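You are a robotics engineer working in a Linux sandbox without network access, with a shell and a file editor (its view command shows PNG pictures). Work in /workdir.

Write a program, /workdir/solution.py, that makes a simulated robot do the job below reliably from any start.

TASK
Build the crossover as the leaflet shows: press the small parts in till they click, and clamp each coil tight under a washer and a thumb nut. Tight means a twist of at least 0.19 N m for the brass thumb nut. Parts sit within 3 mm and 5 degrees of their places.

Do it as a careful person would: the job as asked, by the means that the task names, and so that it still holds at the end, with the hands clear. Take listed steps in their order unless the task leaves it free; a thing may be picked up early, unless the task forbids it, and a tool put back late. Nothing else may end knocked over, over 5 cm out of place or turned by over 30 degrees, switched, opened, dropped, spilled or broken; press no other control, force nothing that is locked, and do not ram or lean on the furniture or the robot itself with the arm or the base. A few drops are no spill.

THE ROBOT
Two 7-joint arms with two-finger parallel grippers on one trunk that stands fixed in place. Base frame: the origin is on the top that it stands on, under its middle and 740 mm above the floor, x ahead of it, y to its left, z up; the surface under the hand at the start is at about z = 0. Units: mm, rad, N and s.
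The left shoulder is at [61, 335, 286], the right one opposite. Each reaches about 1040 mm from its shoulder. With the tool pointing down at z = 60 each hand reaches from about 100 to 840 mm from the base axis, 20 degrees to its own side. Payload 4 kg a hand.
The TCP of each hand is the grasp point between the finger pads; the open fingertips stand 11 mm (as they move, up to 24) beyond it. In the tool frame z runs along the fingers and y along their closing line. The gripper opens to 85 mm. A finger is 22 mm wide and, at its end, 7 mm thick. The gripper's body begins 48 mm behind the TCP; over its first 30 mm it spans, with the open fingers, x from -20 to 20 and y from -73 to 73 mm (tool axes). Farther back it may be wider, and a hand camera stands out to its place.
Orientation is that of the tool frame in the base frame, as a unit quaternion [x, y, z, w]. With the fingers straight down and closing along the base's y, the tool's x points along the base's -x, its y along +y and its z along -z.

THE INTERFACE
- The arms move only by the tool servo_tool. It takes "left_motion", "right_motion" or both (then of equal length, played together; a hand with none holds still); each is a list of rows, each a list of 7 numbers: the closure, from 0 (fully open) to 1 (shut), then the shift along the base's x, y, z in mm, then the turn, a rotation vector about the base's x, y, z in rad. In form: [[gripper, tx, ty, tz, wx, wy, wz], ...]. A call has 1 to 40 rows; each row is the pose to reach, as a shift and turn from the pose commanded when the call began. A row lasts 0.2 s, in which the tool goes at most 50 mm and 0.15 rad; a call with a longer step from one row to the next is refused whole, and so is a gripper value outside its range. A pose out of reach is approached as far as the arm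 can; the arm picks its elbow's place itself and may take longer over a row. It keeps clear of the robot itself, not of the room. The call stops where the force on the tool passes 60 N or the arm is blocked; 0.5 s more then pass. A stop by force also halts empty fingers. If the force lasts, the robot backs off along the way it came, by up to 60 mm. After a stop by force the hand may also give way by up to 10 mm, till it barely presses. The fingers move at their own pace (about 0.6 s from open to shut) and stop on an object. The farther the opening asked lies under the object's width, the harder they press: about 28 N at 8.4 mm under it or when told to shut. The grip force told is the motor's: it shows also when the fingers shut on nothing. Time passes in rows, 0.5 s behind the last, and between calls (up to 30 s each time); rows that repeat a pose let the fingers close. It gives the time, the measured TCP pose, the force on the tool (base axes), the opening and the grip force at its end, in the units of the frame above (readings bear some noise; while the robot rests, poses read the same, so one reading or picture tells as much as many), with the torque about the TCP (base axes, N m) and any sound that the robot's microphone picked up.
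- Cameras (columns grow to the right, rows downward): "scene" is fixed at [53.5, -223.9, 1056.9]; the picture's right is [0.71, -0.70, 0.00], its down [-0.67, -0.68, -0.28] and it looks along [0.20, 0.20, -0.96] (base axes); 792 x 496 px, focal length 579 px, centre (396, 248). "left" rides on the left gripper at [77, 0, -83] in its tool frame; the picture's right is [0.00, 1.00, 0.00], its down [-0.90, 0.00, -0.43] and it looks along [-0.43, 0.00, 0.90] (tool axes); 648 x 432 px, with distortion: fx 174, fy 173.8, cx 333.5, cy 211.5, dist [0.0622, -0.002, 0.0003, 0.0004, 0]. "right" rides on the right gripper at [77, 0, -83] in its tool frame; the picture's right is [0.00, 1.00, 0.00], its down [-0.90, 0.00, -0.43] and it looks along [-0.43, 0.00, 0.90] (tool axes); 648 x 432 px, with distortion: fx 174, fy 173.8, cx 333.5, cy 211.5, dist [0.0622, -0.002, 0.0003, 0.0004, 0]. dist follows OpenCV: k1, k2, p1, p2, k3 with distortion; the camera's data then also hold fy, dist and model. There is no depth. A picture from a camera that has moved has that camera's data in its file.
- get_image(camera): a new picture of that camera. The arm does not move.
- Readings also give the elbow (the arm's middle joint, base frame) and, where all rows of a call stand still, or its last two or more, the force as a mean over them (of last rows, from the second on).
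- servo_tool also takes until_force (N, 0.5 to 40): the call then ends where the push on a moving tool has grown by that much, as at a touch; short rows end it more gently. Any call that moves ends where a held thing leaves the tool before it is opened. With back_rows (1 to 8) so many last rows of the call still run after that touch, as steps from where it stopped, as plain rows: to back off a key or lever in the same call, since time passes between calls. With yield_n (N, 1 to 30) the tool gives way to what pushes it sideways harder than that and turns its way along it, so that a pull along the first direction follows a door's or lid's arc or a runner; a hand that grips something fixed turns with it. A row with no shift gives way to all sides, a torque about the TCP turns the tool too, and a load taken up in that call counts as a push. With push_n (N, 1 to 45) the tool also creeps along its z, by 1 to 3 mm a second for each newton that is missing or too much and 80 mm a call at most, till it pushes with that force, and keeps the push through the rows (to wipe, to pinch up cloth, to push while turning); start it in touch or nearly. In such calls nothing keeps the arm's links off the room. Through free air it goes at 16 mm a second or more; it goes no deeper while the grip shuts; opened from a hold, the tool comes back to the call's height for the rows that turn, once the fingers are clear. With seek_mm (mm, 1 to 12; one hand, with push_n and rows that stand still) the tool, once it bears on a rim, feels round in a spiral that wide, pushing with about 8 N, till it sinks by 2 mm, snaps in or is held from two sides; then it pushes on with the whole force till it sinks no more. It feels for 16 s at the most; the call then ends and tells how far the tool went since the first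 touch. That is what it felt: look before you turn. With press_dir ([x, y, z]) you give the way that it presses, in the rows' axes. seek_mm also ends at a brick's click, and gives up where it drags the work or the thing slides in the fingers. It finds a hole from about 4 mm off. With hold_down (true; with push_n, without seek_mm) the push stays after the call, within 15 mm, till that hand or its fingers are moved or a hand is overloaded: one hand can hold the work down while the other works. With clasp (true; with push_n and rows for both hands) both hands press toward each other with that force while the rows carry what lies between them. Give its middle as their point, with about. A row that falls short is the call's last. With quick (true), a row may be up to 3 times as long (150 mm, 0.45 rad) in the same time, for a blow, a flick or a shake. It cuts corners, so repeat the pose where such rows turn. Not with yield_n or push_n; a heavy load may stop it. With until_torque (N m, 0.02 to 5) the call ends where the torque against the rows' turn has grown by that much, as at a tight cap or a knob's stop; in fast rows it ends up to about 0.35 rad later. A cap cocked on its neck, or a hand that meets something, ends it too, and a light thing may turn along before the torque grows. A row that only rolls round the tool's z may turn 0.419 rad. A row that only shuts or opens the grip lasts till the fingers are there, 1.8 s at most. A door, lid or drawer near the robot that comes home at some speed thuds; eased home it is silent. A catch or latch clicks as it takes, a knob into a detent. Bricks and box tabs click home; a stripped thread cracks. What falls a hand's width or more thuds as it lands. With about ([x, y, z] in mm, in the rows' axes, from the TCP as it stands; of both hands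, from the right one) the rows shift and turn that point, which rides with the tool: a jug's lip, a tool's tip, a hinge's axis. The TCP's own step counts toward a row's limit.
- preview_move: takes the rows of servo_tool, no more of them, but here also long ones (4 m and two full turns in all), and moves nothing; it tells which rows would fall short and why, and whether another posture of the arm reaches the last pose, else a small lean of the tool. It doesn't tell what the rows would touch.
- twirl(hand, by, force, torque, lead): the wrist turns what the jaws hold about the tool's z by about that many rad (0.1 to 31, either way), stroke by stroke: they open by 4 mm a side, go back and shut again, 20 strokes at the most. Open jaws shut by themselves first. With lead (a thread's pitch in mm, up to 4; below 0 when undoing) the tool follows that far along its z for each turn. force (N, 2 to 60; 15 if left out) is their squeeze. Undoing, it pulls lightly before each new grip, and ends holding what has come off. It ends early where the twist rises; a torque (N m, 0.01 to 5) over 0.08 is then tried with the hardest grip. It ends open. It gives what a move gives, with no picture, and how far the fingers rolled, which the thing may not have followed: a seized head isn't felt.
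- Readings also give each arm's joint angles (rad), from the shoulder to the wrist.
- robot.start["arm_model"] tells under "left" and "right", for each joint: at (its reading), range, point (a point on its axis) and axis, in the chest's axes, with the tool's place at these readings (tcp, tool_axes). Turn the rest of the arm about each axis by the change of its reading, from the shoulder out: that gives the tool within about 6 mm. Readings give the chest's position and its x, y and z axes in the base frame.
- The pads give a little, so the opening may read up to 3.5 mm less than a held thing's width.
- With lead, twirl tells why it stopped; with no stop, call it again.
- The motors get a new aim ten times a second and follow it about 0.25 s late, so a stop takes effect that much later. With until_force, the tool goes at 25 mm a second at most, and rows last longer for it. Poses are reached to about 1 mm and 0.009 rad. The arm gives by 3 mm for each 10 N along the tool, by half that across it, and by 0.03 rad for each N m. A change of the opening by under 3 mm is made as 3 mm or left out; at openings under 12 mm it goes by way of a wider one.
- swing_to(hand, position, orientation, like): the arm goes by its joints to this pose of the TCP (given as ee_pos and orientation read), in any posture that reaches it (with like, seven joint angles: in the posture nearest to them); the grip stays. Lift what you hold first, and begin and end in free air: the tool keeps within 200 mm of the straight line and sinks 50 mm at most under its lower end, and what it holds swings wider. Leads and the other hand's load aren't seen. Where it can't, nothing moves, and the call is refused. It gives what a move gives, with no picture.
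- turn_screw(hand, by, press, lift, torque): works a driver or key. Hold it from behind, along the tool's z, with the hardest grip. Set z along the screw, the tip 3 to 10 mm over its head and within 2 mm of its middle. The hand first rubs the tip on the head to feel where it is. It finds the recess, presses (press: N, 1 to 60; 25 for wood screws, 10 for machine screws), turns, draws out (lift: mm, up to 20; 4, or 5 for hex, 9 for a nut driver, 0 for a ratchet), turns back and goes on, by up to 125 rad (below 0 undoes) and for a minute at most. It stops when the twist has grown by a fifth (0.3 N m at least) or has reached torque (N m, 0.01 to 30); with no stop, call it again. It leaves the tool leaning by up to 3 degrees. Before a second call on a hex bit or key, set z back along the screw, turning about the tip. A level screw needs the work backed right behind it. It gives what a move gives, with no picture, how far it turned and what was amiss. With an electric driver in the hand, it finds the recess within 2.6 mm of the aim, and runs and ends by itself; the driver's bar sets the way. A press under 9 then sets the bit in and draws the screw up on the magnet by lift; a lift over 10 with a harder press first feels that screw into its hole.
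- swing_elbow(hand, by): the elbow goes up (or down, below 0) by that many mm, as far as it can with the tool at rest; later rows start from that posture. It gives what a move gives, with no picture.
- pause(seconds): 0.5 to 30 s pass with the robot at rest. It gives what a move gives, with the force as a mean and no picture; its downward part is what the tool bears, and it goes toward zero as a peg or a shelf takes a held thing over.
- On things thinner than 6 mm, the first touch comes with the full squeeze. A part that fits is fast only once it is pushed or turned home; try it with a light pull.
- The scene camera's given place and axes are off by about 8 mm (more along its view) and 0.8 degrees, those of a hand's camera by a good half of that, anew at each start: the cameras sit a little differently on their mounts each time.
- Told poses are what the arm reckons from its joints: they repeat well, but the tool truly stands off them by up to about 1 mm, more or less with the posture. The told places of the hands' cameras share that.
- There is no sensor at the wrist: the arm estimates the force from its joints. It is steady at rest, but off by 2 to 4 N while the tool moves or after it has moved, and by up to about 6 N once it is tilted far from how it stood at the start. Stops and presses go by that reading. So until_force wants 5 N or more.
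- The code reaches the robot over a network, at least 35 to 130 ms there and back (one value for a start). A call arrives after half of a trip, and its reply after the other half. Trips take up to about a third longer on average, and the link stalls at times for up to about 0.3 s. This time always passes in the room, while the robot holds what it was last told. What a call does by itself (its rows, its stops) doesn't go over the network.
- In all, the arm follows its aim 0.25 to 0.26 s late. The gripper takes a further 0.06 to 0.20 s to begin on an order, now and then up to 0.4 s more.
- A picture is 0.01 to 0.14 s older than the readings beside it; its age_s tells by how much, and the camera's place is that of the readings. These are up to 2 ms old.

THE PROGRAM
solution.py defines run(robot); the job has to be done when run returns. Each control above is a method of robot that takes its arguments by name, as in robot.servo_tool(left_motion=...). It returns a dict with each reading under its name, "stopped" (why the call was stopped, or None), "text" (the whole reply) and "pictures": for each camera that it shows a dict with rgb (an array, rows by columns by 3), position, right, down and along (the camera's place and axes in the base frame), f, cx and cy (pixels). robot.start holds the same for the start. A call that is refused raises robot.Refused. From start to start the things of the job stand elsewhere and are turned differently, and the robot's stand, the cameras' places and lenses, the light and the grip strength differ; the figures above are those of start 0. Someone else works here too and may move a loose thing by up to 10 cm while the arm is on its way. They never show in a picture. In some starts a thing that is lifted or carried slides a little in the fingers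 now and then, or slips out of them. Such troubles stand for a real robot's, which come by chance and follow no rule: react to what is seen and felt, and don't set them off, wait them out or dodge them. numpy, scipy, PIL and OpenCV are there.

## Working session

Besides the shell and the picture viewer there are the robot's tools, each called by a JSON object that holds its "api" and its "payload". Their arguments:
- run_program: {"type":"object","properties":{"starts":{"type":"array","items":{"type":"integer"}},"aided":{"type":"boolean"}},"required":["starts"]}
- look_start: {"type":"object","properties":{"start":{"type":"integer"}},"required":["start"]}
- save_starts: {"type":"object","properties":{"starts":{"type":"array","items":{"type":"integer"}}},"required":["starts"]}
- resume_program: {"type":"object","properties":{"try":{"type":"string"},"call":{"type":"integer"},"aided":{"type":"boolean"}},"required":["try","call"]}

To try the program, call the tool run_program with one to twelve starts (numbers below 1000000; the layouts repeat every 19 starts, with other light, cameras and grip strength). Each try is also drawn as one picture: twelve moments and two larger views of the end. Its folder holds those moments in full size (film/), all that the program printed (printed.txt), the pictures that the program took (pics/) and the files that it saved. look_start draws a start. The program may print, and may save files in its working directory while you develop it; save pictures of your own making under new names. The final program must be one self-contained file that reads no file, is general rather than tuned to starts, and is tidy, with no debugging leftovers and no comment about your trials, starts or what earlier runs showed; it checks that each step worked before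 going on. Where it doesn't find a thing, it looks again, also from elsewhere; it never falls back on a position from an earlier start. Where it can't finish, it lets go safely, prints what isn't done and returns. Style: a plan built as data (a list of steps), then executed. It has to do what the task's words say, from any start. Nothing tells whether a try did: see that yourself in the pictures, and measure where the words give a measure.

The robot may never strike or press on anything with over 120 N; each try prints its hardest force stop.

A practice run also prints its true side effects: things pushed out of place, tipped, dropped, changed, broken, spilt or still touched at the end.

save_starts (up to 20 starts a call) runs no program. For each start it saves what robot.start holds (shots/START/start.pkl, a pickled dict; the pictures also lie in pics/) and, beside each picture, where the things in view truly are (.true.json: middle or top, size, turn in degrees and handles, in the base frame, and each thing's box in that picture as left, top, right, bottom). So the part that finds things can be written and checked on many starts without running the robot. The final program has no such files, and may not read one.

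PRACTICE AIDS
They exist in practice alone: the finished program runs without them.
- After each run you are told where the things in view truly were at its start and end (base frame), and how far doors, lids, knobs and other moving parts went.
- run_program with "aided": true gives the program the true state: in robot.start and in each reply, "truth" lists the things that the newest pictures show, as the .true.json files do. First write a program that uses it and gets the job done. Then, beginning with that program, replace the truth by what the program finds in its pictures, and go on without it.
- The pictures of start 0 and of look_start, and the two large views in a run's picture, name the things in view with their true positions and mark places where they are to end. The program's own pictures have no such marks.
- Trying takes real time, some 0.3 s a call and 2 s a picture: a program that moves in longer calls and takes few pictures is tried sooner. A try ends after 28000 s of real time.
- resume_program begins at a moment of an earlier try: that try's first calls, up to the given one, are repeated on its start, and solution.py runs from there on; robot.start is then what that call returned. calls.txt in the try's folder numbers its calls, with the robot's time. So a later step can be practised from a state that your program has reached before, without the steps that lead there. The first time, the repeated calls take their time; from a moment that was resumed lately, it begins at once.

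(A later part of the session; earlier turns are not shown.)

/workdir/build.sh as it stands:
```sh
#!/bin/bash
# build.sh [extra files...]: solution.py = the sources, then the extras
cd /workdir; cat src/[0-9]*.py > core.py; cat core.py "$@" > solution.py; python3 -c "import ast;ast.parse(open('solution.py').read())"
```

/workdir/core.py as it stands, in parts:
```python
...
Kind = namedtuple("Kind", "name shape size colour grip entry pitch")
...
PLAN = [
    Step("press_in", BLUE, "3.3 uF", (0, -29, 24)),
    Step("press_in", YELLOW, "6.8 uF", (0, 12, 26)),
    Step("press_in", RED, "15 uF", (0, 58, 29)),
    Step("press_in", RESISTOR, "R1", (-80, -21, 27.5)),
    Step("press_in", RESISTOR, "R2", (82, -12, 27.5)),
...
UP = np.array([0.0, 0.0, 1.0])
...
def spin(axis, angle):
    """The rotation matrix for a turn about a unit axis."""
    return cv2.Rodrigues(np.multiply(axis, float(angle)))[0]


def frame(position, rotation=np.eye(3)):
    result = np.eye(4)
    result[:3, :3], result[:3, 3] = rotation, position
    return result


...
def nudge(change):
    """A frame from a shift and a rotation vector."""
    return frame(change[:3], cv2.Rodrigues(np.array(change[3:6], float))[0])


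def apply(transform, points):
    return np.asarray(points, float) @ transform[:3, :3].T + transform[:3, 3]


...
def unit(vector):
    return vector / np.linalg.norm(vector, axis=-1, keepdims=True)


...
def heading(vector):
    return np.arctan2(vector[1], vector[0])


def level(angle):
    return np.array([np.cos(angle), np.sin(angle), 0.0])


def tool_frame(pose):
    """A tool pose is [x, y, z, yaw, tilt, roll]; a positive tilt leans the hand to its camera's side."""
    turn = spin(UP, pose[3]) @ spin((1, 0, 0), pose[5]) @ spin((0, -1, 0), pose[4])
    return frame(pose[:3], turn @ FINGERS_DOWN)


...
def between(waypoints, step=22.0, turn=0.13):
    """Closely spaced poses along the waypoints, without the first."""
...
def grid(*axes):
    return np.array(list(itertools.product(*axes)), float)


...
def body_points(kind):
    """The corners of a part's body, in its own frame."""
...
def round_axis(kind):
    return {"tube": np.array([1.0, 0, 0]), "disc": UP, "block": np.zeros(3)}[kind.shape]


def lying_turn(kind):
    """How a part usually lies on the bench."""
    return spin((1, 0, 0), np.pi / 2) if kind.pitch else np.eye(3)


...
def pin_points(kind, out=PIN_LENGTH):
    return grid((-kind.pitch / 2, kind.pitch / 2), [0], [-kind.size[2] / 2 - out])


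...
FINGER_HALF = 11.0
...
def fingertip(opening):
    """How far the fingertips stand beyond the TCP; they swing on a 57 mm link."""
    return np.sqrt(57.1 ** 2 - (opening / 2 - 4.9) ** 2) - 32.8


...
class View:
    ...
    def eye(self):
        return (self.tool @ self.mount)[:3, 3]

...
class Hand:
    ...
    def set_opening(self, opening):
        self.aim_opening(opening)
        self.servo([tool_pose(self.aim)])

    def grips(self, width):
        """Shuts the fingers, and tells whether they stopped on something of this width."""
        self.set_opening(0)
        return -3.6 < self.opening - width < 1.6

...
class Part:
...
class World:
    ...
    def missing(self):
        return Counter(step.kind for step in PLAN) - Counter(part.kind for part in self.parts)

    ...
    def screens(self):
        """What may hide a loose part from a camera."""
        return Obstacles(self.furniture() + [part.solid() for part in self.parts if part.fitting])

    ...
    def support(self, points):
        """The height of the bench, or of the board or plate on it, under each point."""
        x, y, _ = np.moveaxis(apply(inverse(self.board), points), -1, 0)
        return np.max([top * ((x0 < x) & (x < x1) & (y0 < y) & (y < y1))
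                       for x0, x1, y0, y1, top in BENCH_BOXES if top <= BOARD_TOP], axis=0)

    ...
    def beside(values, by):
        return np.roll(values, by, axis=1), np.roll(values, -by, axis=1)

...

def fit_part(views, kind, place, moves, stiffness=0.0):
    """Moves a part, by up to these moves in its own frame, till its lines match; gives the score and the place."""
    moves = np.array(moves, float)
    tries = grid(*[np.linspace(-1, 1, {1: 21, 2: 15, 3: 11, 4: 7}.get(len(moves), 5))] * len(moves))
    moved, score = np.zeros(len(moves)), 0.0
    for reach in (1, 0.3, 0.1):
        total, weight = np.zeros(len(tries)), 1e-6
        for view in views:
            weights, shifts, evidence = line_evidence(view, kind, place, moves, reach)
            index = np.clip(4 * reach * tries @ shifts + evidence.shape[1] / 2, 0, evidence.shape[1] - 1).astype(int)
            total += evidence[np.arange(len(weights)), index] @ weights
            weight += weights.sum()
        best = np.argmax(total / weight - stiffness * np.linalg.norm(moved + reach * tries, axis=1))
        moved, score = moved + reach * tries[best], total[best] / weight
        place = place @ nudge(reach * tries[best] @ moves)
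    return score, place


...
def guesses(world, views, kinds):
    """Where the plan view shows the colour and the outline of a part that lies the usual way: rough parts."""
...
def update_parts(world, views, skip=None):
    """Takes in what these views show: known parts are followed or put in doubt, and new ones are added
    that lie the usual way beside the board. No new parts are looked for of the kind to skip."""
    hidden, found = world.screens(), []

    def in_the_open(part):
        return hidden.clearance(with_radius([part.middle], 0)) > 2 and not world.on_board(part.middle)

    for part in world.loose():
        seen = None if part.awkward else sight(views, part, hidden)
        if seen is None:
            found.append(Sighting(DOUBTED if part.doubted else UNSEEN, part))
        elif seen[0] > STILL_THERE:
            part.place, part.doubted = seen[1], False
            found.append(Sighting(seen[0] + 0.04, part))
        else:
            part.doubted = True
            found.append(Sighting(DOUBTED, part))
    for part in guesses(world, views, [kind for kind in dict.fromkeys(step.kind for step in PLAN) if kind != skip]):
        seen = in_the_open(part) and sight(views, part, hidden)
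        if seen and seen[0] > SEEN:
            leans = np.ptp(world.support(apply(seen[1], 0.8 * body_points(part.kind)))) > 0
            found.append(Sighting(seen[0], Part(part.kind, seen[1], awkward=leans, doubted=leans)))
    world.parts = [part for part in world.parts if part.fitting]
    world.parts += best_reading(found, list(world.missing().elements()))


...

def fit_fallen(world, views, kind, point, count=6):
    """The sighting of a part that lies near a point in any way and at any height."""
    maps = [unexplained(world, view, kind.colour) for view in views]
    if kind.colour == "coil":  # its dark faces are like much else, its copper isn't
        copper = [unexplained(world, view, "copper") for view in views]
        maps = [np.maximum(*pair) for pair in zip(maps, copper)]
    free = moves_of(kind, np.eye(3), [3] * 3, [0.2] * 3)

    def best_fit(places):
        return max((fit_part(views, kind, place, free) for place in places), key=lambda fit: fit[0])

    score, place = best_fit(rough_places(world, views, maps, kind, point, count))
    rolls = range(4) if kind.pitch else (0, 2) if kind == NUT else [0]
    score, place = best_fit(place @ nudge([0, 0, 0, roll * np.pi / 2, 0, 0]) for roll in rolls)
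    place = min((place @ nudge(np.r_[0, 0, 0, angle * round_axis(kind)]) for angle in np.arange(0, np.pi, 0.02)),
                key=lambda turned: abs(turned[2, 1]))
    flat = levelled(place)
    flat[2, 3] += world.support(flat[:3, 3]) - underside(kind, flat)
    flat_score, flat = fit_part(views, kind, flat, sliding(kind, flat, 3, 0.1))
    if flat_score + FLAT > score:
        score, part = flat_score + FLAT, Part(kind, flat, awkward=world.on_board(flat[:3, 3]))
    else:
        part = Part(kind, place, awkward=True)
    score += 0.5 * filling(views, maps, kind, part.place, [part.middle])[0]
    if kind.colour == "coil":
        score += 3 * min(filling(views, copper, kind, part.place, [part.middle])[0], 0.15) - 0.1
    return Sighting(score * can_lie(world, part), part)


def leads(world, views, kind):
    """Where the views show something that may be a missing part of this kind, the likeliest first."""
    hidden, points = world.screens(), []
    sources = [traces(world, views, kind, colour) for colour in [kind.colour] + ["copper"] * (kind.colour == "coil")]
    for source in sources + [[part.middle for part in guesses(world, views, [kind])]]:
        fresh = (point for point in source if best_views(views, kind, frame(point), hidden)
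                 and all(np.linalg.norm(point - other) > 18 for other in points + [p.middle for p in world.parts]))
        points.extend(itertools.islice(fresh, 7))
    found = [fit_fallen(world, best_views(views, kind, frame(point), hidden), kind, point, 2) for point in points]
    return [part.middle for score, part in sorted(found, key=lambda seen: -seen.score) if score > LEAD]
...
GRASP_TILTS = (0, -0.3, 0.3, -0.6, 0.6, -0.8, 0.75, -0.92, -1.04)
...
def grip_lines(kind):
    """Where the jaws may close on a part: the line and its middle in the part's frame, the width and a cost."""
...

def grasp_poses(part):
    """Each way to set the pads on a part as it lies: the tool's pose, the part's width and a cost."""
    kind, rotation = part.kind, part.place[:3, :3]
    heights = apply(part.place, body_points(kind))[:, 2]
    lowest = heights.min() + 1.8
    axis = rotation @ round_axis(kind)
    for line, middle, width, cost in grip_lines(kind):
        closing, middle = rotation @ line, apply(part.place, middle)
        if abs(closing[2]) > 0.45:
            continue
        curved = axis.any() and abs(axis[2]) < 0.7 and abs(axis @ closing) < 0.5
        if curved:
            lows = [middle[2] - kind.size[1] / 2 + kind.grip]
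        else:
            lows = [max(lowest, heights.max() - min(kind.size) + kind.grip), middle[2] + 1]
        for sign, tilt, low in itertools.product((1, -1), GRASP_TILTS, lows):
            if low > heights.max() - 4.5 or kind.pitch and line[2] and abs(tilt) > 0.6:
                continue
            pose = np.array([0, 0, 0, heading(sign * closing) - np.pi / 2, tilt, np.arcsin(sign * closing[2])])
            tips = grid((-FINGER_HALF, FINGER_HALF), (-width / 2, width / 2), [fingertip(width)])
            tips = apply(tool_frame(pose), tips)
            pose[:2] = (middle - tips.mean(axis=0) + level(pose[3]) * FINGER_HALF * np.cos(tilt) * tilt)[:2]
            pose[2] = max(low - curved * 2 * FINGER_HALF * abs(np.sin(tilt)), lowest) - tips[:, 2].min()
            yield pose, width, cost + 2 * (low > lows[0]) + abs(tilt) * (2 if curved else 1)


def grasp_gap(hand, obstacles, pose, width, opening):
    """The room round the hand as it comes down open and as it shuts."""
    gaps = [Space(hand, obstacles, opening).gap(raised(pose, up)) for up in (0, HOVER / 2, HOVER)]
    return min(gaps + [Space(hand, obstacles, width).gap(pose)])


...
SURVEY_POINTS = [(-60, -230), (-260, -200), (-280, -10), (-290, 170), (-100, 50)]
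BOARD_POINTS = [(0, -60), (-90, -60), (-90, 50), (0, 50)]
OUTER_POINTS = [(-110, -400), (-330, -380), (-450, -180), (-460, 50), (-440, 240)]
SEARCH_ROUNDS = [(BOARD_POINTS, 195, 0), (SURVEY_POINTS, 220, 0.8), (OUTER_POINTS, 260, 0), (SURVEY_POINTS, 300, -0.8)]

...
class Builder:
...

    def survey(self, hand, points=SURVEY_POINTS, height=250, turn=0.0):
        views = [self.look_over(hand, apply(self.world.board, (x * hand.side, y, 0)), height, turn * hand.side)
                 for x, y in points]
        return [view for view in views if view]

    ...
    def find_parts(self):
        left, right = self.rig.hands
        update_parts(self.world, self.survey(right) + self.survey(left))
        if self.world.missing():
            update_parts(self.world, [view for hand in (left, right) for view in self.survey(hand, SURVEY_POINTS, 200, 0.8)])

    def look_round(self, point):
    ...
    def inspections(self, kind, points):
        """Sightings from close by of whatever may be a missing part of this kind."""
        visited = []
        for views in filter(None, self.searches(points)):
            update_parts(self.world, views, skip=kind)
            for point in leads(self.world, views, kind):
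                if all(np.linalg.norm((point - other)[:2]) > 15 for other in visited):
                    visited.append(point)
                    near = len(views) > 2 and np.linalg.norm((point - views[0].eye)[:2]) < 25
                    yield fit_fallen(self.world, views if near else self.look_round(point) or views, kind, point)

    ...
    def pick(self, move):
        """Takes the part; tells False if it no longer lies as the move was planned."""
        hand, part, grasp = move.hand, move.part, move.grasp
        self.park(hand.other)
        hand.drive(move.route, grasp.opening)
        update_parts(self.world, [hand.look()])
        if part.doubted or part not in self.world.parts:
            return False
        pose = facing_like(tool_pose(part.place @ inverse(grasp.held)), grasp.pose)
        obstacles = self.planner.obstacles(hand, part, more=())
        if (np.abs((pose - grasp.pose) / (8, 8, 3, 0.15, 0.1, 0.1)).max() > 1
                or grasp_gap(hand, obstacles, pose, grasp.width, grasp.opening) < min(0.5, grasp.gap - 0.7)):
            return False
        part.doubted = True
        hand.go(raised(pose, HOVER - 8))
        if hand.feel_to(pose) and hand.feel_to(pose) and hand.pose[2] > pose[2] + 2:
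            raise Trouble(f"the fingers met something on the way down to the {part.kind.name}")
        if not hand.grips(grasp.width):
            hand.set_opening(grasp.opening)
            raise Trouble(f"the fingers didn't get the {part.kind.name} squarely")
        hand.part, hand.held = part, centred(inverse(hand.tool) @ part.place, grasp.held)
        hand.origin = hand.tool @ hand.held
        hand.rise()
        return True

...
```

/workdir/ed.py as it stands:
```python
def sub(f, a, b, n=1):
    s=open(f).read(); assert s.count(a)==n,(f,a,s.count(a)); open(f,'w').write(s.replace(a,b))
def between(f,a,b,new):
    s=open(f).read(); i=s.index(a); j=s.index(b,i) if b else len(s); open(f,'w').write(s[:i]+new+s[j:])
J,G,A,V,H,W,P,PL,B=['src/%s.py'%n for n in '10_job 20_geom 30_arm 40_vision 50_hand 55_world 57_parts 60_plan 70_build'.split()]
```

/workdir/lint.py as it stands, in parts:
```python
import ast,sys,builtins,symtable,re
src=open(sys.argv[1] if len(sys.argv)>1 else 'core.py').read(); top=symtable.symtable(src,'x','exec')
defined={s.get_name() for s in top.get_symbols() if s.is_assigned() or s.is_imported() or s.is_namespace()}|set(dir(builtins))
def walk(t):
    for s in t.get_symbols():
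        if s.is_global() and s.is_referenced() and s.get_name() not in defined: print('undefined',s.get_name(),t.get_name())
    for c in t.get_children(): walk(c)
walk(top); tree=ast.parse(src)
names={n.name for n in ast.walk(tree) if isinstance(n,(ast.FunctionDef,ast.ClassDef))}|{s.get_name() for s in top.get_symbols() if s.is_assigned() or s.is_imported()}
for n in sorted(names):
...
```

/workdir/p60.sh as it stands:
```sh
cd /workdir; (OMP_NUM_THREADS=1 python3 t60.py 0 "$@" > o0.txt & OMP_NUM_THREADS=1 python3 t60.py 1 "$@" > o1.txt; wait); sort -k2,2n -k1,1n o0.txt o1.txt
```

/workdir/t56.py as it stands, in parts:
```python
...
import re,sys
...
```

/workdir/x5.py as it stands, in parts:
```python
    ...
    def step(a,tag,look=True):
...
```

```bash
cd /workdir && N=40 python3 t56.py 033 72:6 71:12 75:1 74:8 73:7 75:7 | cut -c1-170 | grep -v LEADS
```

```text
72
0 -- 6 terminal plug t=1219 view 134 call 644
645  pick left at [ 143. -123. 8.] yaw/tilt [-4.38 0. ] w 27 gap 7.0 rank 5.0 rest [ 140. -129.]
      grip w 26.9 [ 142.9  -123.1    25.1     1.94   -0.     -0.  ]
660  pick left at [ 140. -129. 8.] yaw/tilt [-0.52 -0.92] w 27 gap 7.0 rank 4.1 rest None
      grip w 26.9 [ 150.5  -135.3    24.7    -0.54   -0.92    0.  ]
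671  DROP terminal plug [-114. -70. 84.]
673 TROUBLE the terminal plug slipped out of the fingers
694  INSPECT terminal plug 5 0.90 awk [-63. -40. 25.] [-1. 0. -0.] true[-0.5 -0.7 -0.6] tilt 90 2s
694  pick right at [351. 133. 26.] yaw/tilt [0.83 0.6 ] w 26 gap 1.9 rank -5.8 rest [221. 111.]
      grip w 18.5 [338.4  126.    53.8    0.82   0.6    0.  ]
707 TROUBLE the fingers didn't get the terminal plug squarely
721  INSPECT terminal plug 5 0.91 awk [-65. -41. 25.] [-1. 0. 0.] true[-0.5 -0.7 -0.6] tilt 90 1s
721  pick right at [350. 135. 26.] yaw/tilt [0.79 0.6 ] w 26 gap 1.9 rank -7.3 rest [221. 111.]
      grip w 18.8 [337.   128.1   53.2    0.78   0.6   -0.01]
734 TROUBLE the fingers didn't get the terminal plug squarely
748  INSPECT terminal plug 5 0.93 awk [-66. -42. 25.] [-1. 0. 0.] true[-0.6 -1.2 -0.6] tilt 90 1s
748  pick right at [349. 137. 26.] yaw/tilt [0.72 0.6 ] w 26 gap 1.9 rank -8.8 rest [221. 111.]
      grip w 18.5 [335.6  130.7   53.7    0.72   0.6    0.  ]
761 TROUBLE the fingers didn't get the terminal plug squarely
775  INSPECT terminal plug 5 0.94 awk [-69. -43. 25.] [-1. -0. 0.] true[-0.4 -0.7 -0.5] tilt 90 2s
775  pick right at [347. 140. 26.] yaw/tilt [0.67 0.6 ] w 26 gap 2.3 rank -7.8 rest [181. 71.]
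      grip w 18.5 [334.1  134.5   52.6    0.67   0.6   -0.  ]
788 TROUBLE the fingers didn't get the terminal plug squarely
802  INSPECT terminal plug 5 0.95 awk [-71. -43. 25.] [-1. -0. 0.] true[-0.9 -0.6 -0.6] tilt 90 2s
802  pick right at [347. 141. 26.] yaw/tilt [0.63 0.6 ] w 26 gap 3.0 rank -10.6 rest [221. 111.]
      grip w 18.8 [333.5  136.    53.7    0.63   0.61  -0.  ]
815 TROUBLE the fingers didn't get the terminal plug squarely
815  FAILED terminal plug
71
0 -- 12 thumb nut t=4121 view 453 call 1870
1871  pick left at [470. 285. 8.] yaw/tilt [-4.71 0. ] w 26 gap 7.0 rank 4.9 rest None
      grip w 26.0 [470.8  286.7   28.2    1.58  -0.     0.  ]
1881  DROP thumb nut [-90. 23. 82.]
1883 TROUBLE the thumb nut slipped out of the fingers
1903  INSPECT thumb nut 5 0.88 awk [-106. 3. 19.] [-0. 0. -1.] true[-0.1 0.3 -0.5] tilt 180 1s
1903  pick right at [392. 226. 20.] yaw/tilt [-3.53 0.6 ] w 26 gap -1.6 rank -7.5 rest [221. -1.]
1916 TROUBLE the fingers met something on the way down to the thumb nut
1930  INSPECT thumb nut 5 0.94 awk [-106. 2. 19.] [ 0. 0. -1.] true[-0.1 0.6 -0.5] tilt 180 1s
1930  pick left at [392. 226. 20.] yaw/tilt [-3.6 0.6] w 26 gap -1.2 rank -7.2 rest [221. -1.]
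1940 TROUBLE the fingers met something on the way down to the thumb nut
1951  INSPECT thumb nut 5 0.88 awk [-106. 3. 19.] [ 0. 0. -1.] true[ 0.1 0.2 -0.5] tilt 180 1s
1951  pick right at [392. 226. 20.] yaw/tilt [-3.63 0.75] w 26 gap -1.6 rank -7.6 rest [221. -1.]
1964 TROUBLE the fingers met something on the way down to the thumb nut
1978  INSPECT thumb nut 5 0.95 awk [-106. 2. 19.] [ 0. 0. -1.] true[-0.1 0.5 -0.5] tilt 180 1s
1978  pick left at [392. 226. 20.] yaw/tilt [-3.59 0.75] w 26 gap -1.6 rank -7.7 rest [221. -1.]
1988 TROUBLE the fingers met something on the way down to the thumb nut
2000  INSPECT thumb nut 5 0.89 awk [-106. 3. 19.] [-0. -0. -1.] true[ 0.3 0.3 -0.5] tilt 180 1s
2000  pick right at [392. 226. 20.] yaw/tilt [-0.02 0.6 ] w 26 gap -1.9 rank -7.6 rest [221. -1.]
2011 TROUBLE the fingers met something on the way down to the thumb nut
2011  FAILED thumb nut
75
0 -- 1 yellow capacitor t=239 view 43 call 143
144  pick right at [ 368. -363. 10.] yaw/tilt [-3.3 0. ] w 20 gap 2.5 rank 2.3 rest None
      grip w 20.0 [ 367.  -363.2   31.     3.     0.    -0. ]
154  DROP yellow capacitor [-15. 13. 82.]
156 TROUBLE the yellow capacitor slipped out of the fingers
178  INSPECT yellow capacitor 5 1.07 awk [ 22. -13. 28.] [-0.4 -0. -0.9] true[ 0.1 -0.7 -0.3] tilt 80 1s
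178  pick left at [377. -3. 28.] yaw/tilt [-3.5 0. ] w 38 gap 7.0 rank 4.9 rest [260. -20.]
      grip w 0.0 [373.8  -12.1   60.7    2.78   0.    -0.38]
187 TROUBLE the fingers didn't get the yellow capacitor squarely
198  INSPECT yellow capacitor 5 1.11 awk [ 23. -13. 28.] [-0.3 -0. -0.9] true[-0.8 -0.5 -0.2] tilt 81 1s
198  pick right at [378. -4. 28.] yaw/tilt [-3.45 0. ] w 38 gap 7.0 rank 4.9 rest [260. -20.]
      grip w 0.0 [375.6  -11.5   60.7    2.84  -0.    -0.34]
210 TROUBLE the fingers didn't get the yellow capacitor squarely
221  INSPECT yellow capacitor 5 1.10 awk [ 23. -12. 27.] [-0.3 0. 0.9] true[-0.3 0.8 -0.7] tilt 80 1s
221  pick left at [379. -3. 27.] yaw/tilt [-0.21 0. ] w 38 gap 6.6 rank 4.8 rest [260. -20.]
      grip w 0.0 [377.5  -12.1   60.7   -0.21   0.     0.34]
233 TROUBLE the fingers didn't get the yellow capacitor squarely
246  INSPECT yellow capacitor 5 1.07 awk [ 24. -11. 28.] [-0.3 -0. -1. ] true[-0.2 0.4 0.7] tilt 74 1s
246  pick right at [379. -4. 28.] yaw/tilt [-0.17 0. ] w 38 gap 6.9 rank 4.8 rest [260. -20.]
      grip w 0.0 [379.4  -10.8   61.7   -0.17   0.     0.31]
258 TROUBLE the fingers didn't get the yellow capacitor squarely
269  INSPECT yellow capacitor 5 1.13 awk [ 30. -11. 26.] [-0.2 -0. 1. ] true[ 0.4 0.4 -1.2] tilt 76 1s
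269  pick left at [379. -10. 26.] yaw/tilt [-3.22 0. ] w 38 gap 4.8 rank 4.7 rest [260. -20.]
      grip w 38.1 [379.2  -16.    53.4    3.06   0.    -0.24]
299  INSPECT yellow capacitor 5 1.23 [ 42. -128. 10.] [-0. -0. 1.] true[-0.7 0.2 -0.1] tilt 127 1s
299  pick left at [262. -23. 10.] yaw/tilt [-3.19 0. ] w 20 gap 7.0 rank 4.8 rest None
      grip w 20.0 [263.1 -22.5  30.8   3.1   0.   -0. ]
311  CARRIED yellow capacitor [0. 0. 0.] true[ 0.1 0.6 -0.5] tilt 125
74
0 -- 8 large coil t=7323 view 1146 call 3297
3298  pick left at [472. 300. 13.] yaw/tilt [-2.36 0. ] w 54 gap 7.0 rank 5.0 rest None
      grip w 53.6 [473.7  300.4   28.7   -2.36  -0.    -0.  ]
3312  DROP large coil [96. 19. 82.]
3314 TROUBLE the large coil slipped out of the fingers
3324  INSPECT large coil 5 0.85 awk [102. 22. 37.] [-0.7 -0. 0.8] true[ 0.5 0.4 -2.1] tilt 42 1s
3324  pick left at [362. -32. 37.] yaw/tilt [-2.73 0. ] w 54 gap 7.0 rank 5.0 rest [169. -10.]
      grip w 0.0 [363.6  -36.4   73.5   -2.73  -0.    -0.25]
3332 TROUBLE the fingers didn't get the large coil squarely
3394  INSPECT large coil 5 0.78 awk [139. 21. 19.] [-0.3 -0. 0.9] true[ 0.3 -0.4 -1.3] tilt 19 1s
3447  INSPECT large coil 5 0.21 [235. 103. 39.] [-1. -0. 0.] true[-126.5 4.3 5.6] tilt 19 1s
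3475  INSPECT large coil 5 0.82 awk [139. 21. 19.] [0.4 0. 0.9] true[ 0.4 -0.6 -1.3] tilt 19 1s
3485  INSPECT large coil 5 0.46 [141. 20. 13.] [-0. -0. 1.] true[-0.4 -2.5 -8.1] tilt 19 1s
3496  pick right at [360. -69. 20.] yaw/tilt [-3.15 0. ] w 54 gap 7.0 rank 5.0 rest [169. -10.]
      grip w 0.0 [361.1  -76.9   56.8    3.13  -0.    -0.36]
3505 TROUBLE the fingers didn't get the large coil squarely
3516  INSPECT large coil 5 0.77 awk [137. 22. 20.] [ 0.4 -0. 0.9] true[ 0.6 0.4 -1.1] tilt 21 1s
3563  INSPECT large coil 5 0.03 [127. 13. 27.] [ 1. -0. -0.] true[13.2 -0.8 7.3] tilt 21 1s
3617  INSPECT large coil 5 0.23 [242. 103. 39.] [-1. -0. -0.] true[-91.5 -96.1 8.6] tilt 21 1s
3646  pick left at [362. -67. 20.] yaw/tilt [-2.37 0. ] w 54 gap 7.0 rank 5.0 rest [169. -10.]
      grip w 54.1 [365.1  -70.7   51.    -2.36   0.    -0.26]
3675  INSPECT large coil 5 0.69 [ 79. -168. 13.] [ 0. -0. 1.] true[ 0.6 -0.2 0.1] tilt 0 1s
73
0 -- 7 terminal plug t=4137 view 665 call 1890
1891  pick left at [ 297. -209. 8.] yaw/tilt [-1.4 0.6] w 27 gap 5.2 rank 1.3 rest [210. -70.]
      grip w 27.2 [ 296.3  -197.6    34.8    -1.34    0.6    -0.  ]
1904 TROUBLE swing_to was refused: it found no way there; nothing moved
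1918  pick right at [210. -70. 8.] yaw/tilt [ 1.57 -0.92] w 27 gap 7.0 rank 4.0 rest None
      grip w 26.8 [209.7  -57.3   24.8    1.56  -0.92   0.  ]
1933  DROP terminal plug [-101. 61. 79.]
1935 TROUBLE the terminal plug slipped out of the fingers
1949  INSPECT terminal plug 5 1.19 awk [-105. 41. 20.] [ 0. 1. -0.] true[-0.3 -0.6 -0.5] tilt 90 2s
1949  pick left at [382. 75. 20.] yaw/tilt [-1.86 0. ] w 26 gap 7.0 rank -0.0 rest [210. 10.]
      grip w 18.4 [385.9   74.    44.9   -1.86   0.     0.  ]
1958 TROUBLE the fingers didn't get the terminal plug squarely
1969  INSPECT terminal plug 5 1.17 awk [-104. 50. 20.] [0. 1. 0.] true[ 0.3 -0.6 -0.5] tilt 90 2s
1969  pick right at [391. 74. 20.] yaw/tilt [1.29 0. ] w 26 gap 7.0 rank -0.1 rest [210. 10.]
      grip w 19.2 [394.4   72.7   44.2    1.29  -0.     0.01]
1981 TROUBLE the fingers didn't get the terminal plug squarely
1994  INSPECT terminal plug 5 1.23 awk [-103. 56. 20.] [-0. 1. -0.] true[-0.4 -0.7 -0.5] tilt 90 2s
1994  pick right at [396. 73. 20.] yaw/tilt [-1.85 0. ] w 26 gap 7.0 rank -0.2 rest [210. 10.]
      grip w 18.0 [399.9   72.2   45.    -1.85   0.     0.  ]
2006 TROUBLE the fingers didn't get the terminal plug squarely
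2019  INSPECT terminal plug 5 1.15 awk [-101. 64. 20.] [0. 1. 0.] true[ 0.1 -0.2 -0.5] tilt 90 2s
2019  pick right at [404. 71. 20.] yaw/tilt [-3.47 0. ] w 27 gap 5.2 rank 1.9 rest [210. 10.]
      grip w 26.8 [407.9   69.3   44.5    2.81   0.     0.  ]
2048  INSPECT terminal plug 5 1.33 [ -40. -131. 8.] [0. 1. 0.] true[ 0.1 0.3 -0.5] tilt 90 1s
2048  pick left at [210. 10. 8.] yaw/tilt [-1.57 -0.92] w 27 gap 7.0 rank 4.0 rest None
      grip w 26.8 [210.5   -2.2   24.7   -1.57  -0.92   0.  ]
2063  CARRIED terminal plug [0. 0. 0.] true[-0.3 -0.2 4.1] tilt 3
75
0 -- 7 terminal plug t=8793 view 1550 call 4148
4149  pick right at [ 561. -237. 8.] yaw/tilt [0.86 0.3 ] w 27 gap 6.3 rank 4.6 rest [260. -20.]
      grip w 26.9 [ 558.2  -240.3    27.8     0.86    0.3     0.  ]
4168  pick left at [260. -20. 8.] yaw/tilt [-1.57 -0.92] w 27 gap 7.0 rank 4.0 rest None
      grip w 26.9 [260.1  -33.6   24.8   -1.57  -0.92   0.  ]
4183  DROP terminal plug [ 11. -15. 80.]
4185 TROUBLE the terminal plug slipped out of the fingers
4210  INSPECT terminal plug 5 0.81 awk [ 53. -32. 28.] [ 0.1 -0. 1. ] true[-2.3 3.5 -2.6] tilt 58 2s
4315  pick left at [358. -34. 28.] yaw/tilt [-1.38 0.6 ] w 27 gap 5.0 rank 2.4 rest [260. -20.]
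      grip w 20.0 [351.6  -19.9   54.3   -1.38   0.6    0.1 ]
4327 TROUBLE the fingers didn't get the terminal plug squarely
4340  INSPECT terminal plug 5 1.17 awk [ 56. -29. 25.] [-1. 0. -0.] true[-0.4 0.1 -0.5] tilt 90 2s
4340  pick right at [361. -37. 26.] yaw/tilt [-1.47 0.6 ] w 26 gap 5.4 rank -0.7 rest [ 220. -100.]
      grip w 18.9 [355.9  -22.4   53.4   -1.48   0.6    0.  ]
4349 TROUBLE the fingers didn't get the terminal plug squarely
4360  INSPECT terminal plug 5 1.19 awk [ 57. -30. 24.] [-1. 0. 0.] true[ 1. -0.8 -1.6] tilt 90 1s
4360  pick right at [360. -37. 24.] yaw/tilt [-1.46 0.6 ] w 26 gap 4.2 rank -2.7 rest [ 220. -100.]
      grip w 18.9 [354.   -22.4   53.6   -1.46   0.6    0.03]
4369 TROUBLE the fingers didn't get the terminal plug squarely
4380  INSPECT terminal plug 5 1.18 awk [ 56. -31. 25.] [-1. -0. -0.] true[ 0.4 -0.1 -0.5] tilt 90 1s
4380  pick left at [359. -37. 26.] yaw/tilt [-1.43 0.6 ] w 26 gap 4.7 rank -2.4 rest [ 220. -100.]
      grip w 25.9 [353.2  -23.3   51.4   -1.43   0.61   0.  ]
4395 TROUBLE the terminal plug slipped out of the fingers
4418  INSPECT terminal plug 5 1.16 [ 89. -206. 7.] [0. 1. 0.] true[ 0.2 0.3 -0.5] tilt 90 2s
4418  pick left at [185. -69. 8.] yaw/tilt [-2.19 0. ] w 26 gap 7.0 rank 2.0 rest [ 180. -100.]
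      grip w 25.9 [180.6  -67.5   25.4   -2.19  -0.    -0.  ]
4437  pick right at [ 180. -100. 8.] yaw/tilt [-1.05 -1.04] w 27 gap 7.0 rank 3.7 rest None
      grip w 27.2 [ 187.8  -113.1    22.7    -1.06   -1.04    0.  ]
4450  CARRIED terminal plug [0. 0. 0.] true[-1.2 1. 1. ] tilt 1
```

```bash
cd /workdir && python3 - <<'EOF'
from ed import *
F='/workdir/src/58_fallen.py'
between(PL,'def grasp_poses(part):','def grasp_gap(','''def grasp_poses(part):
    """Each way to set the pads on a part as it lies: the tool's pose, the part's width and a cost.
    Heights count from the closing line and square to it."""
    kind, rotation = part.kind, part.place[:3, :3]
    axis = rotation @ round_axis(kind)
    for line, middle, width, cost in grip_lines(kind):
        closing, middle = rotation @ line, apply(part.place, middle)
        if abs(closing[2]) > 0.45:
            continue
        up = unit(UP - closing[2] * closing)
        heights = (apply(part.place, body_points(kind)) - middle) @ up
        lowest = heights.min() + 1.8
        curved = axis.any() and abs(axis[2]) < 0.7 and abs(axis @ closing) < 0.5
        lows = [kind.grip - kind.size[1] / 2] if curved else [max(lowest, heights.max() - min(kind.size) + kind.grip), 1]
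        for sign, tilt, low in itertools.product((1, -1), GRASP_TILTS, lows):
            if low > heights.max() - 4.5 or kind.pitch and line[2] and abs(tilt) > 0.6:
                continue
            pose = np.array([*middle, heading(sign * closing) - np.pi / 2, tilt, np.arcsin(sign * closing[2])])
            tips = grid((-FINGER_HALF, FINGER_HALF), [0], [fingertip(width)]) @ tool_frame(pose)[:3, :3].T
            ahead = level(pose[3])
            pose[:3] += ahead * (FINGER_HALF * np.cos(tilt) * tilt - tips.mean(axis=0) @ ahead)
            pose[:3] += up * (max(low - curved * 2 * FINGER_HALF * abs(np.sin(tilt)), lowest) - (tips @ up).min())
            yield pose, width, cost + 2 * (low > lows[0]) + abs(tilt) * (2 if curved else 1)


''')
sub(H,'''    def grips(self, width):
        """Shuts the fingers, and tells whether they stopped on something of this width."""
        self.set_opening(0)
        return -3.6 < self.opening - width < 1.6''','''    def grips(self, *widths):
        """Shuts the fingers, and tells whether they stopped on something of one of these widths."""
        self.set_opening(0)
        return any(-3.6 < self.opening - width < 1.6 for width in widths)''')
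sub(B,'''        if not hand.grips(grasp.width):
            hand.set_opening(grasp.opening)''','''        without_pins = max(side for side in part.kind.size if side <= grasp.width)
        if not hand.grips(grasp.width, without_pins):
            hand.set_opening(grasp.opening)''')
sub(P,'''No new parts are looked for of the kind to skip."""''','''No new parts are looked for of the colour to skip."""''')
sub(P,'''    for part in guesses(world, views, [kind for kind in dict.fromkeys(step.kind for step in PLAN) if kind != skip]):''',
'''    for part in guesses(world, views, dict.fromkeys(step.kind for step in PLAN if step.kind.colour != skip)):''')
sub(B,'skip=kind)','skip=kind.colour)')
sub(F,'''    score, place = best_fit(place @ nudge([0, 0, 0, roll * np.pi / 2, 0, 0]) for roll in rolls)
''','''    rolled = [place @ nudge([0, 0, 0, roll * np.pi / 2, 0, 0]) for roll in rolls]
    score, place = best_fit([other for other in rolled if not pins_sunk(world, kind, other)] or rolled)
''')
sub(F,'''def fit_fallen(''','''def pins_sunk(world, kind, place):
    tips = apply(place, pin_points(kind))
    return kind.pitch > 0 and (tips[:, 2] - world.support(tips)).max() < -4


def fit_fallen(''')
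sub(F,'''    hidden, points = world.screens(), []
    sources''','''    hidden, points = world.screens(), []
    known = [part.middle for part in world.parts if part.kind.colour == kind.colour]
    sources''')
sub(F,'''points + [p.middle for p in world.parts]))''','''points + known))''')
EOF
./build.sh; cat > t63.py <<'EOF'
import importlib.util,numpy as np,glob
def mod(n,src):
    m=type(np)(n); exec(src,m.__dict__); return m
new=mod('n',open('core.py').read()); old=mod('o',''.join(open(f).read() for f in sorted(glob.glob('src_bak5/[0-9]*.py'))))
worst=0
for k in {s.kind for s in new.PLAN}:
    for turn in (new.lying_turn(k),np.eye(3),new.spin((0,1,0),np.pi/2)):
        pl=new.frame((300,20,np.abs(turn[2])@k.size/2),new.spin(new.UP,.7)@turn)
        a=list(new.grasp_poses(new.Part(k,pl))); b=list(old.grasp_poses(old.Part(old.Kind(*k),pl)))
        if len(a)!=len(b): print(k.name,len(a),len(b)); continue
        worst=max([worst]+[np.abs(x[0]-y[0]).max()+abs(x[2]-y[2]) for x,y in zip(a,b)])
print(worst)
EOF
python3 t63.py; bash p60.sh 4 6 7 9; cat t54.py | head -30
```

```text
8.962284259060585
70 4 resistor [-32. 130.  10.] 72 [*] 1.27 off 1.1 tilt 180/180  14s
71 4 resistor [  3. -55.  18.] 5 [*-] 1.33a off 0.6 tilt 90/90 ['0.00'] 14s
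72 4 resistor [ 66. -34.  22.] 37 [*] 1.05a off 0.6 tilt 180/180  12s
73 4 resistor [168.  44.  12.] 63 [*] 1.28a off 1.4 tilt 84/82  17s
74 4 resistor [-206.   16.   11.] 71 [*] 1.18 off 0.9 tilt 180/180  15s
75 4 resistor [ 87. -31.  19.] 19 [**--] 1.33a off 1.2 tilt 90/90 ['0.00', '0.00'] 19s
70 6 terminal  [ 26. 116.  13.] 136 [*] 1.24 off 0.9 tilt 90/90  4s
71 6 terminal  [ 41. 127.   7.] 64 [*] 1.28 off 1.1 tilt 90/90  5s
72 6 terminal  [-65. -44.  25.] 51 [*] 0.98a off 0.8 tilt 90/90  5s
73 6 terminal  [151. -30.   8.] 78 [*] 1.31 off 0.8 tilt 90/90  4s
74 6 terminal  [ 58. 109.  13.] 30 [*] 1.14 off 0.5 tilt 180/180  5s
70 7 terminal  [109.   5.  24.] 13 [*] 1.03a off 0.2 tilt 15/17  5s
71 7 terminal  [  11. -109.   12.] 34 [*] 0.95 off 0.3 tilt 180/180  4s
72 7 terminal  [-188.   59.   12.] 97 [*] 1.12 off 1.0 tilt 180/180  6s
73 7 terminal  [-104.   44.   20.] 13 [*] 1.19a off 0.8 tilt 90/90  5s
75 7 terminal  [ 53. -36.  26.] 47 [*] 0.83a off 3.6 tilt 4/58  4s
70 9 small coi [ 41. -39.  21.] 27 [*] 0.94a off 0.3 tilt 0/0  7s
71 9 small coi [-79. -38.  46.] 2 [**] 0.93a off 1.1 tilt 8/8  6s
72 9 small coi [-115.  -65.   21.] 4 [*] 0.68a off 0.8 tilt 0/0  6s
73 9 small coi [-39. -22.  33.] 30 [*] 0.91a off 0.8 tilt 90/90  6s
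74 9 small coi [-150.   64.   16.] 32 [*--] 0.86a off 1.2 tilt 21/19 ['0.06', '0.06'] 8s
75 9 small coi [-87.  -9.  43.] 8 [*] 0.93a off 1.6 tilt 28/26  8s
from t34 import *
import time
res=pickle.load(open(f'v/f{sys.argv[1]}.pkl','rb'))[1]
for s,n,p,vi,pl in res:
    if len(sys.argv)>2 and f'{s}{n}' not in sys.argv: continue
    kind=next(k for k in KIND.values() if n in k.name)
    b,h=builder(f'030_start{s}',([],85),vi); w=b.world
    if np.linalg.norm(apply(pl,[0,0,-4 if kind.pitch else 0])-apply(w.board,p))>8: continue
    step=next(t for t in PLAN if t.kind==kind and not any(q.fitting==t.fitting and q.kind==kind for q in w.parts))
    w.parts=[q for q in w.parts if q.fitting or q.kind!=kind]
    pl=min((pl@nudge(np.r_[0,0,0,a*round_axis(kind)]) for a in np.arange(0,np.pi,.02)),key=lambda t:abs(t[2,1]))
    part=Part(kind,pl,awkward=True); w.parts.append(part); out=[]
    for _ in range(5):
        t=time.time(); m=b.planner.choose(step)
        if m is None: out.append(f'NONE[{time.time()-t:.0f}s]'); break
        out.append(f"{m.hand.name[0]} w{m.grasp.width} t{m.grasp.pose[4]:.1f} gap{m.grasp.gap:.1f} {'seat' if m.rest is None else m.rest[2,:3].round().astype(int)}[{time.time()-t:.0f}s]")
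        if m.rest is None: break
        part.place,part.awkward=m.rest,False
    print(s,n,p,pl[2,:3].round(1),' | '.join(out),flush=True)
```

```bash
cd /workdir && sed -i 's/for x,y in zip(a,b)\])/for x,y in zip(a,b) if abs(x[0][5])<1e-6])/' t63.py && python3 t63.py && cat > t64.py <<'EOF'
"""t64.py HALF [steps]: the planner on the collected drops"""
from dev import *
from t59 import view
from t34 import builder
import time,t34
print(open('t34.py').read()) if len(sys.argv)<2 else None
EOF
cat t34.py; cat fk.sh; cat fake.py | head -80
```

```text
5.684341886080802e-14
from dev import *
class R:
    class Refused(Exception): pass
def builder(run, poses, vi=-1):
    L,vs=load(run); v=vs[vi]; r=R(); r.start=dict(L['start']); b=Builder(r)
    for h in b.rig.hands: (h.mount,h.board)=L['cal'][h.name]
    b.world=world_of(L); b.planner=Planner(b.rig,b.world)
    for h in b.rig.hands: b.choose_berth(h)
    for n,p,f in v.parts:
        q=Part(KIND[n],p); q.fitting=f; b.world.parts.append(q)
    def put(h,q,w):
        T=h.chain.forward(q)[0]; d=b.rig.readings
        d[h.name+'_ee_pos']=T[:3,3]; d[h.name+'_orientation']=Rotation.from_matrix(T[:3,:3]).as_quat(); d[h.name+'_joint angles']=q; d[h.name+'_grip_width']=w
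    h=next(h for h in b.rig.hands if h.name==v.hand); put(h.other,v.other,85); q=v.angles; p0=tool_pose(h.chain.forward(q)[0])
    for p in between([p0]+[facing_like(np.array(p,float),p0) for p in poses[0]]): q=h.chain.reach(q,tool_frame(p)); assert q is not None,p
    put(h,q,poses[1]); return b,h
if __name__=='__main__':
    b,h=builder('025_start31',([[300.6,-349.5,94.6,2.58,-1.04,0],[237.9,-378.3,141.7,2.21,-0.81,0.17]],0))
    sp=b.space(h,0); print(h.angles,h.chain.low,h.chain.high,h.berth,h.other.angles,h.other.berth); print('gap',sp.posture_gap(h.angles),sp.gap(h.pose),sp.posture_gap(h.berth))
    for r in sp.aloft(h.pose): print(r,sp.follow(h.angles,h.pose,r,4))
    for w in sp.ways(h.angles,h.berth): print([sp.can_swing(*l) for l in zip([h.angles]+w,w)],[round(sp.posture_gap(x)) for x in w])
    b,h=builder('025_start33',([[206,-17,58.5,2.1,-0.92,0]],56))
    sp=b.space(h,56); print(h.angles,h.berth,h.other.angles,h.other.berth); print('gap',sp.posture_gap(h.angles),sp.gap(h.pose),sp.posture_gap(h.berth))
    for r in sp.aloft(h.pose): print(r,sp.follow(h.angles,h.pose,r,4))
    for w in sp.ways(h.angles,h.berth): print([sp.can_swing(*l) for l in zip([h.angles]+w,w)],[round(sp.posture_gap(x)) for x in w])
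export OPENBLAS_NUM_THREADS=1; cd /workdir; ./build.sh
timeout 560 python3 fake.py $1 0 1 2 3 4 5 6 7 8 9 > v/f1.txt 2>&1 &
timeout 560 python3 fake.py $1 10 11 12 13 14 15 16 17 18 > v/f2.txt 2>&1; wait; cat v/f1.txt v/f2.txt | uniq | cut -c1-420
"""Kinematic stand-in for the robot, to try the planner on all layouts."""
import os,sys,time,io,contextlib,pickle,numpy as np,core
from core import *
with contextlib.redirect_stdout(io.StringIO()):
    from t5 import things,bpose
np.set_printoptions(suppress=True,linewidth=160,precision=2)
exec(open('/workdir/xtruth.py').read())
class Fake:
    class Refused(Exception): pass
    def __init__(s,n):
        s.start=pickle.load(open(f'shots/{n}/start.pkl','rb')); s.r={k:v for k,v in s.start.items() if k!='pictures'}
        s.ch={h:Chain(s.start,h) for h in('left','right')}; s.q={h:np.array(s.start[h+'_joint angles']) for h in s.ch}; s.t=0; s.calls=0; s.pics=0
        s.T={h:frame(s.r[h+'_ee_pos'],Rotation.from_quat(s.r[h+'_orientation']).as_matrix()) for h in s.ch}; s.width=None
    def out(s,h,**k):
        s.r=dict(s.r,stopped=None,heard='snap'); s.r.update(k); s.calls+=1
        s.r[h+'_ee_pos']=s.T[h][:3,3].tolist(); s.r[h+'_orientation']=Rotation.from_matrix(s.T[h][:3,:3]).as_quat().tolist(); s.r[h+'_joint angles']=s.q[h].tolist(); return s.r
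    def servo_tool(s,left_motion=None,right_motion=None,**k):
        h='left' if left_motion else 'right'; rows=left_motion or right_motion; T0=s.T[h].copy(); assert len(rows)<=40
        c=s.ch[h]; lo,hi=c.low,c.high; c.allows=lambda q:(q>lo).all() and (q<hi).all()
        for r in rows:
            T=frame(T0[:3,3]+r[1:4],cv2.Rodrigues(np.array(r[4:]))[0]@T0[:3,:3])
            assert np.linalg.norm(T[:3,3]-s.T[h][:3,3])<=50 and np.linalg.norm(turn_between(T[:3,:3],s.T[h][:3,:3]))<=.15
            q=c.reach(s.q[h],T)
            if q is None: print('   UNREACHABLE',h,tool_pose(T),s.q[h]); break
            s.q[h],s.T[h]=q,T; s.t+=.2
        c.low,c.high=lo,hi; s.t+=.5
        w=85*(1-rows[-1][0])
        if w>1: s.width=None
        s.r[h+'_grip_width']=s.width if w<1 and s.width else w
        return s.out(h)
    def swing_to(s,hand,position,orientation,like):
        s.t+=.7+np.abs(np.array(like)-s.q[hand]).max()/.345
        s.q[hand]=np.array(like); s.T[hand]=frame(position,Rotation.from_quat(orientation).as_matrix())
        assert np.linalg.norm(s.ch[hand].forward(s.q[hand])[0][:3,3]-position)<3
        return s.out(hand)
    def twirl(s,hand,**k): return s.out(hand,stopped='twist',**{'fingers rolled':99})
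def trial(n,seed=0):
    rng=np.random.default_rng(seed*100+n); rob=Fake(n); bp=bpose(n); B=level_frame(bp[0],bp[1],0,bp[2]); TH=things(n)
    def look(h): rob.pics+=1; return type('V',(),{})()
    core.Hand.look=look; core.find_board=lambda v:B; core.calibrate=lambda v,b:(CAMERA_MOUNT,B); core.bench_colour=lambda v,b:None
    lf=[o for o in TH if o['name']=='leaflet' and abs(apply(inverse(B),o['centre'])[0])<200]
    core.find_leaflet=lambda w,v: level_frame(*lf[0]['centre'][:2],0,np.radians(lf[0]['yaw'])) if lf else B@frame((0,240,0))
    parts=[truth_part(o) for o in TH if kind_of(o)]
    def upd(w,v,skip=None):
        for p in w.parts: p.doubted=False
        if not w.parts:
            w.parts=parts
            for p in parts if seed else []:
                for _ in range(50):
                    q=p.middle+rng.uniform(20,100)*level(rng.uniform(0,6.28)); P=frame((q[0],q[1],np.abs(lying_turn(p.kind)[2])@p.kind.size/2),spin(UP,rng.uniform(0,6.28))@lying_turn(p.kind))
                    pts=apply(P,outer_points(p.kind)); hs=set(w.support(pts)); l=apply(inverse(B),q)
                    if len(hs)>1 or hs=={12} and l[0]<150: continue
                    P[2,3]+=hs.pop(); pts=with_radius(apply(P,part_balls(p.kind)[:,:3]),0); pts[:,2]=np.maximum(pts[:,2],P[2,3])
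                    others=Obstacles(w.solids(p)); 
                    if others.clearance(pts)>(CLR if P[2,3]-min(p.kind.size)/2<6 else 4) and q[0]>60 and -500<l[0]<430 and l[1]>-400: p.place=P; break
    core.update_parts=upd; core.Builder.search=lambda s,k:[setattr(p,"doubted",False) for p in s.world.parts]; core.measure_carried=lambda v,k,h:h; core.Builder.is_tight=lambda s,h:True
    b=Builder(rob); t0=time.time(); b.measure_bench(); b.find_parts(); notes=[]
    ch=b.planner.choose; last=[0]
    def choose(step):
        t=time.time(); m=ch(step)
        if m is None:
            pickle.dump((b.rig.readings,b.world,step,[{k:v for k,v in vars(h).items() if k!='rig'} for h in b.rig.hands]),open(f'v/fail_{n}_{seed}_{step.kind.name[:4]}.pkl','wb')); raise KeyError(f'{time.time()-t:.0f}s')
        last[0]=m.grasp.width
        if m.rest is not None or m.grasp.rank<2.5 or time.time()-t>5:
            notes.append(f"{'' if m.rest is None else '*'}{step.kind.name.split()[0][:4]}"+(f"(r{m.grasp.rank:.1f})" if m.grasp.rank<2.5 else '')+(f'[{time.time()-t:.0f}s]' if time.time()-t>5 else ''))
        return m
    b.planner.choose=choose
    def seto(h,o):
        if o==0: rob.width=last[0]
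        SO(h,o)
    core.Hand.set_opening=seto
    for step in PLAN:
        if not b.world.loose(step.kind): notes.append('none'); continue
        try: b.do(step)
        except (Failure,KeyError) as t:
            p=b.world.loose(step.kind)[0]; notes.append(f'FAIL {t} {step.kind.name} {p.middle}'); b.world.parts.remove(p); b.world.parts.append(q:=Part(p.kind,B@frame(step.seat))); q.fitting=step.fitting
    b.stand_clear()
    print(n,seed,f'{time.time()-t0:.0f}s sim {rob.t:.0f}',' '.join(notes),flush=True)
SO=core.Hand.set_opening; CLR=float(os.environ.get('CLR',8))
if __name__=='__main__':
```

```bash
cd /workdir && awk 'length>120{print FILENAME": "FNR": "length": "$0}' src/*.py; python3 lint.py
```

```text
src/57_parts.py: 135: 123:     ridge = np.linalg.norm(np.median([np.zeros_like(shade)] + [shade - side for side in beside(shade, 7)], axis=0), axis=2)
src/57_parts.py: 162: 124:     return moves + [np.r_[0, 0, 0, by * axis] for axis, by in zip(axes, turns) if by and abs(axis @ round_axis(kind)) < 0.9]
src/60_plan.py: 54: 121:         """Poses near this one from which a swing may begin: with the hand and its load above all parts, if it can be."""
src/60_plan.py: 128: 121:         lows = [kind.grip - kind.size[1] / 2] if curved else [max(lowest, heights.max() - min(kind.size) + kind.grip), 1]
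src/70_build.py: 139: 125:             update_parts(self.world, [view for hand in (left, right) for view in self.survey(hand, SURVEY_POINTS, 200, 0.8)])
src/70_build.py: 235: 126:                 part.doubted = part.awkward or place is not planned or not np.allclose(place[2, :3], lying_turn(part.kind)[2])
long 1017 123
long 1044 124
long 1350 121
long 1424 121
long 1767 125
long 1863 126
```

```bash
cd /workdir && python3 - <<'EOF'
from ed import *
sub(P,'''    ridge = np.linalg.norm(np.median([np.zeros_like(shade)] + [shade - side for side in beside(shade, 7)], axis=0), axis=2)
''','''    contrasts = [shade - side for side in (shade, *beside(shade, 7))]
    ridge = np.linalg.norm(np.median(contrasts, axis=0), axis=2)
''')
sub(P,'''    return moves + [np.r_[0, 0, 0, by * axis] for axis, by in zip(axes, turns) if by and abs(axis @ round_axis(kind)) < 0.9]''',
'''    return moves + [np.r_[0, 0, 0, by * axis] for axis, by in zip(axes, turns)
                    if by and abs(axis @ round_axis(kind)) < 0.9]''')
sub(PL,'''"""Poses near this one from which a swing may begin: with the hand and its load above all parts, if it can be."""''',
'''"""Poses near this one from which a swing may begin: if it can be, with hand and load above all parts."""''')
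sub(PL,'''        lows = [kind.grip - kind.size[1] / 2] if curved else [max(lowest, heights.max() - min(kind.size) + kind.grip), 1]
''','''        deep = max(lowest, heights.max() - min(kind.size) + kind.grip)
        lows = [kind.grip - kind.size[1] / 2] if curved else [deep, 1]
''')
sub(B,'''        update_parts(self.world, self.survey(right) + self.survey(left))
        if self.world.missing():
            update_parts(self.world, [view for hand in (left, right) for view in self.survey(hand, SURVEY_POINTS, 200, 0.8)])
''','''        update_parts(self.world, self.survey(right) + self.survey(left))
        if self.world.missing():
            update_parts(self.world, self.survey(left, 200, 0.8) + self.survey(right, 200, 0.8))
''')
sub(B,'''    def survey(self, hand, points=SURVEY_POINTS, height=250, turn=0.0):''','''    def survey(self, hand, height=250, turn=0.0, points=SURVEY_POINTS):''')
sub(B,'''SEARCH_ROUNDS = [(BOARD_POINTS, 195, 0), (SURVEY_POINTS, 220, 0.8), (OUTER_POINTS, 260, 0), (SURVEY_POINTS, 300, -0.8)]''',
'''SEARCH_ROUNDS = [(195, 0, BOARD_POINTS), (220, 0.8, SURVEY_POINTS), (260, 0, OUTER_POINTS), (300, -0.8, SURVEY_POINTS)]''')
sub(B,'''                part.doubted = part.awkward or place is not planned or not np.allclose(place[2, :3], lying_turn(part.kind)[2])
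                part.place, part.awkward = place, False
''','''                plain = not part.awkward and place is planned and np.allclose(place[2, :3], lying_turn(part.kind)[2])
                part.place, part.awkward, part.doubted = place, False, not plain
''')
# stiffness is no longer used
import re
print([l for l in open('core.py') if 'stiffness' in l])
EOF
cat lint.py; ./build.sh; python3 lint.py; grep -n "fit_part(" core.py
```

```text
['def fit_part(views, kind, place, moves, stiffness=0.0):\n', '        best = np.argmax(total / weight - stiffness * np.linalg.norm(moved + reach * tries, axis=1))\n']
import ast,sys,builtins,symtable,re
src=open(sys.argv[1] if len(sys.argv)>1 else 'core.py').read(); top=symtable.symtable(src,'x','exec')
defined={s.get_name() for s in top.get_symbols() if s.is_assigned() or s.is_imported() or s.is_namespace()}|set(dir(builtins))
def walk(t):
    for s in t.get_symbols():
        if s.is_global() and s.is_referenced() and s.get_name() not in defined: print('undefined',s.get_name(),t.get_name())
    for c in t.get_children(): walk(c)
walk(top); tree=ast.parse(src)
names={n.name for n in ast.walk(tree) if isinstance(n,(ast.FunctionDef,ast.ClassDef))}|{s.get_name() for s in top.get_symbols() if s.is_assigned() or s.is_imported()}
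for n in sorted(names):
    if len(re.findall(r'\b'+n+r'\b',src))<2 and not n.startswith('__') and n!='run': print('unused',n)
for i,l in enumerate(src.split('\n')):
    if len(l)>120: print('long',i+1,len(l))
1024:def fit_part(views, kind, place, moves, stiffness=0.0):
1095:    place = fit_part(views, part.kind, part.place, sliding(part.kind, part.place, 6, 0.2))[1]
1096:    scores = [fit_part([view], part.kind, place, sliding(part.kind, place, 2))[0] for view in views]
1156:    firm = fit_part([view], kind, place, [0.8 * sinking])[0]
1157:    score, slid = fit_part([view], kind, place @ nudge(4 * sinking), [2.4 * sinking])
1267:        return max((fit_part(views, kind, place, free) for place in places), key=lambda fit: fit[0])
1277:    flat_score, flat = fit_part(views, kind, flat, sliding(kind, flat, 3, 0.1))
```

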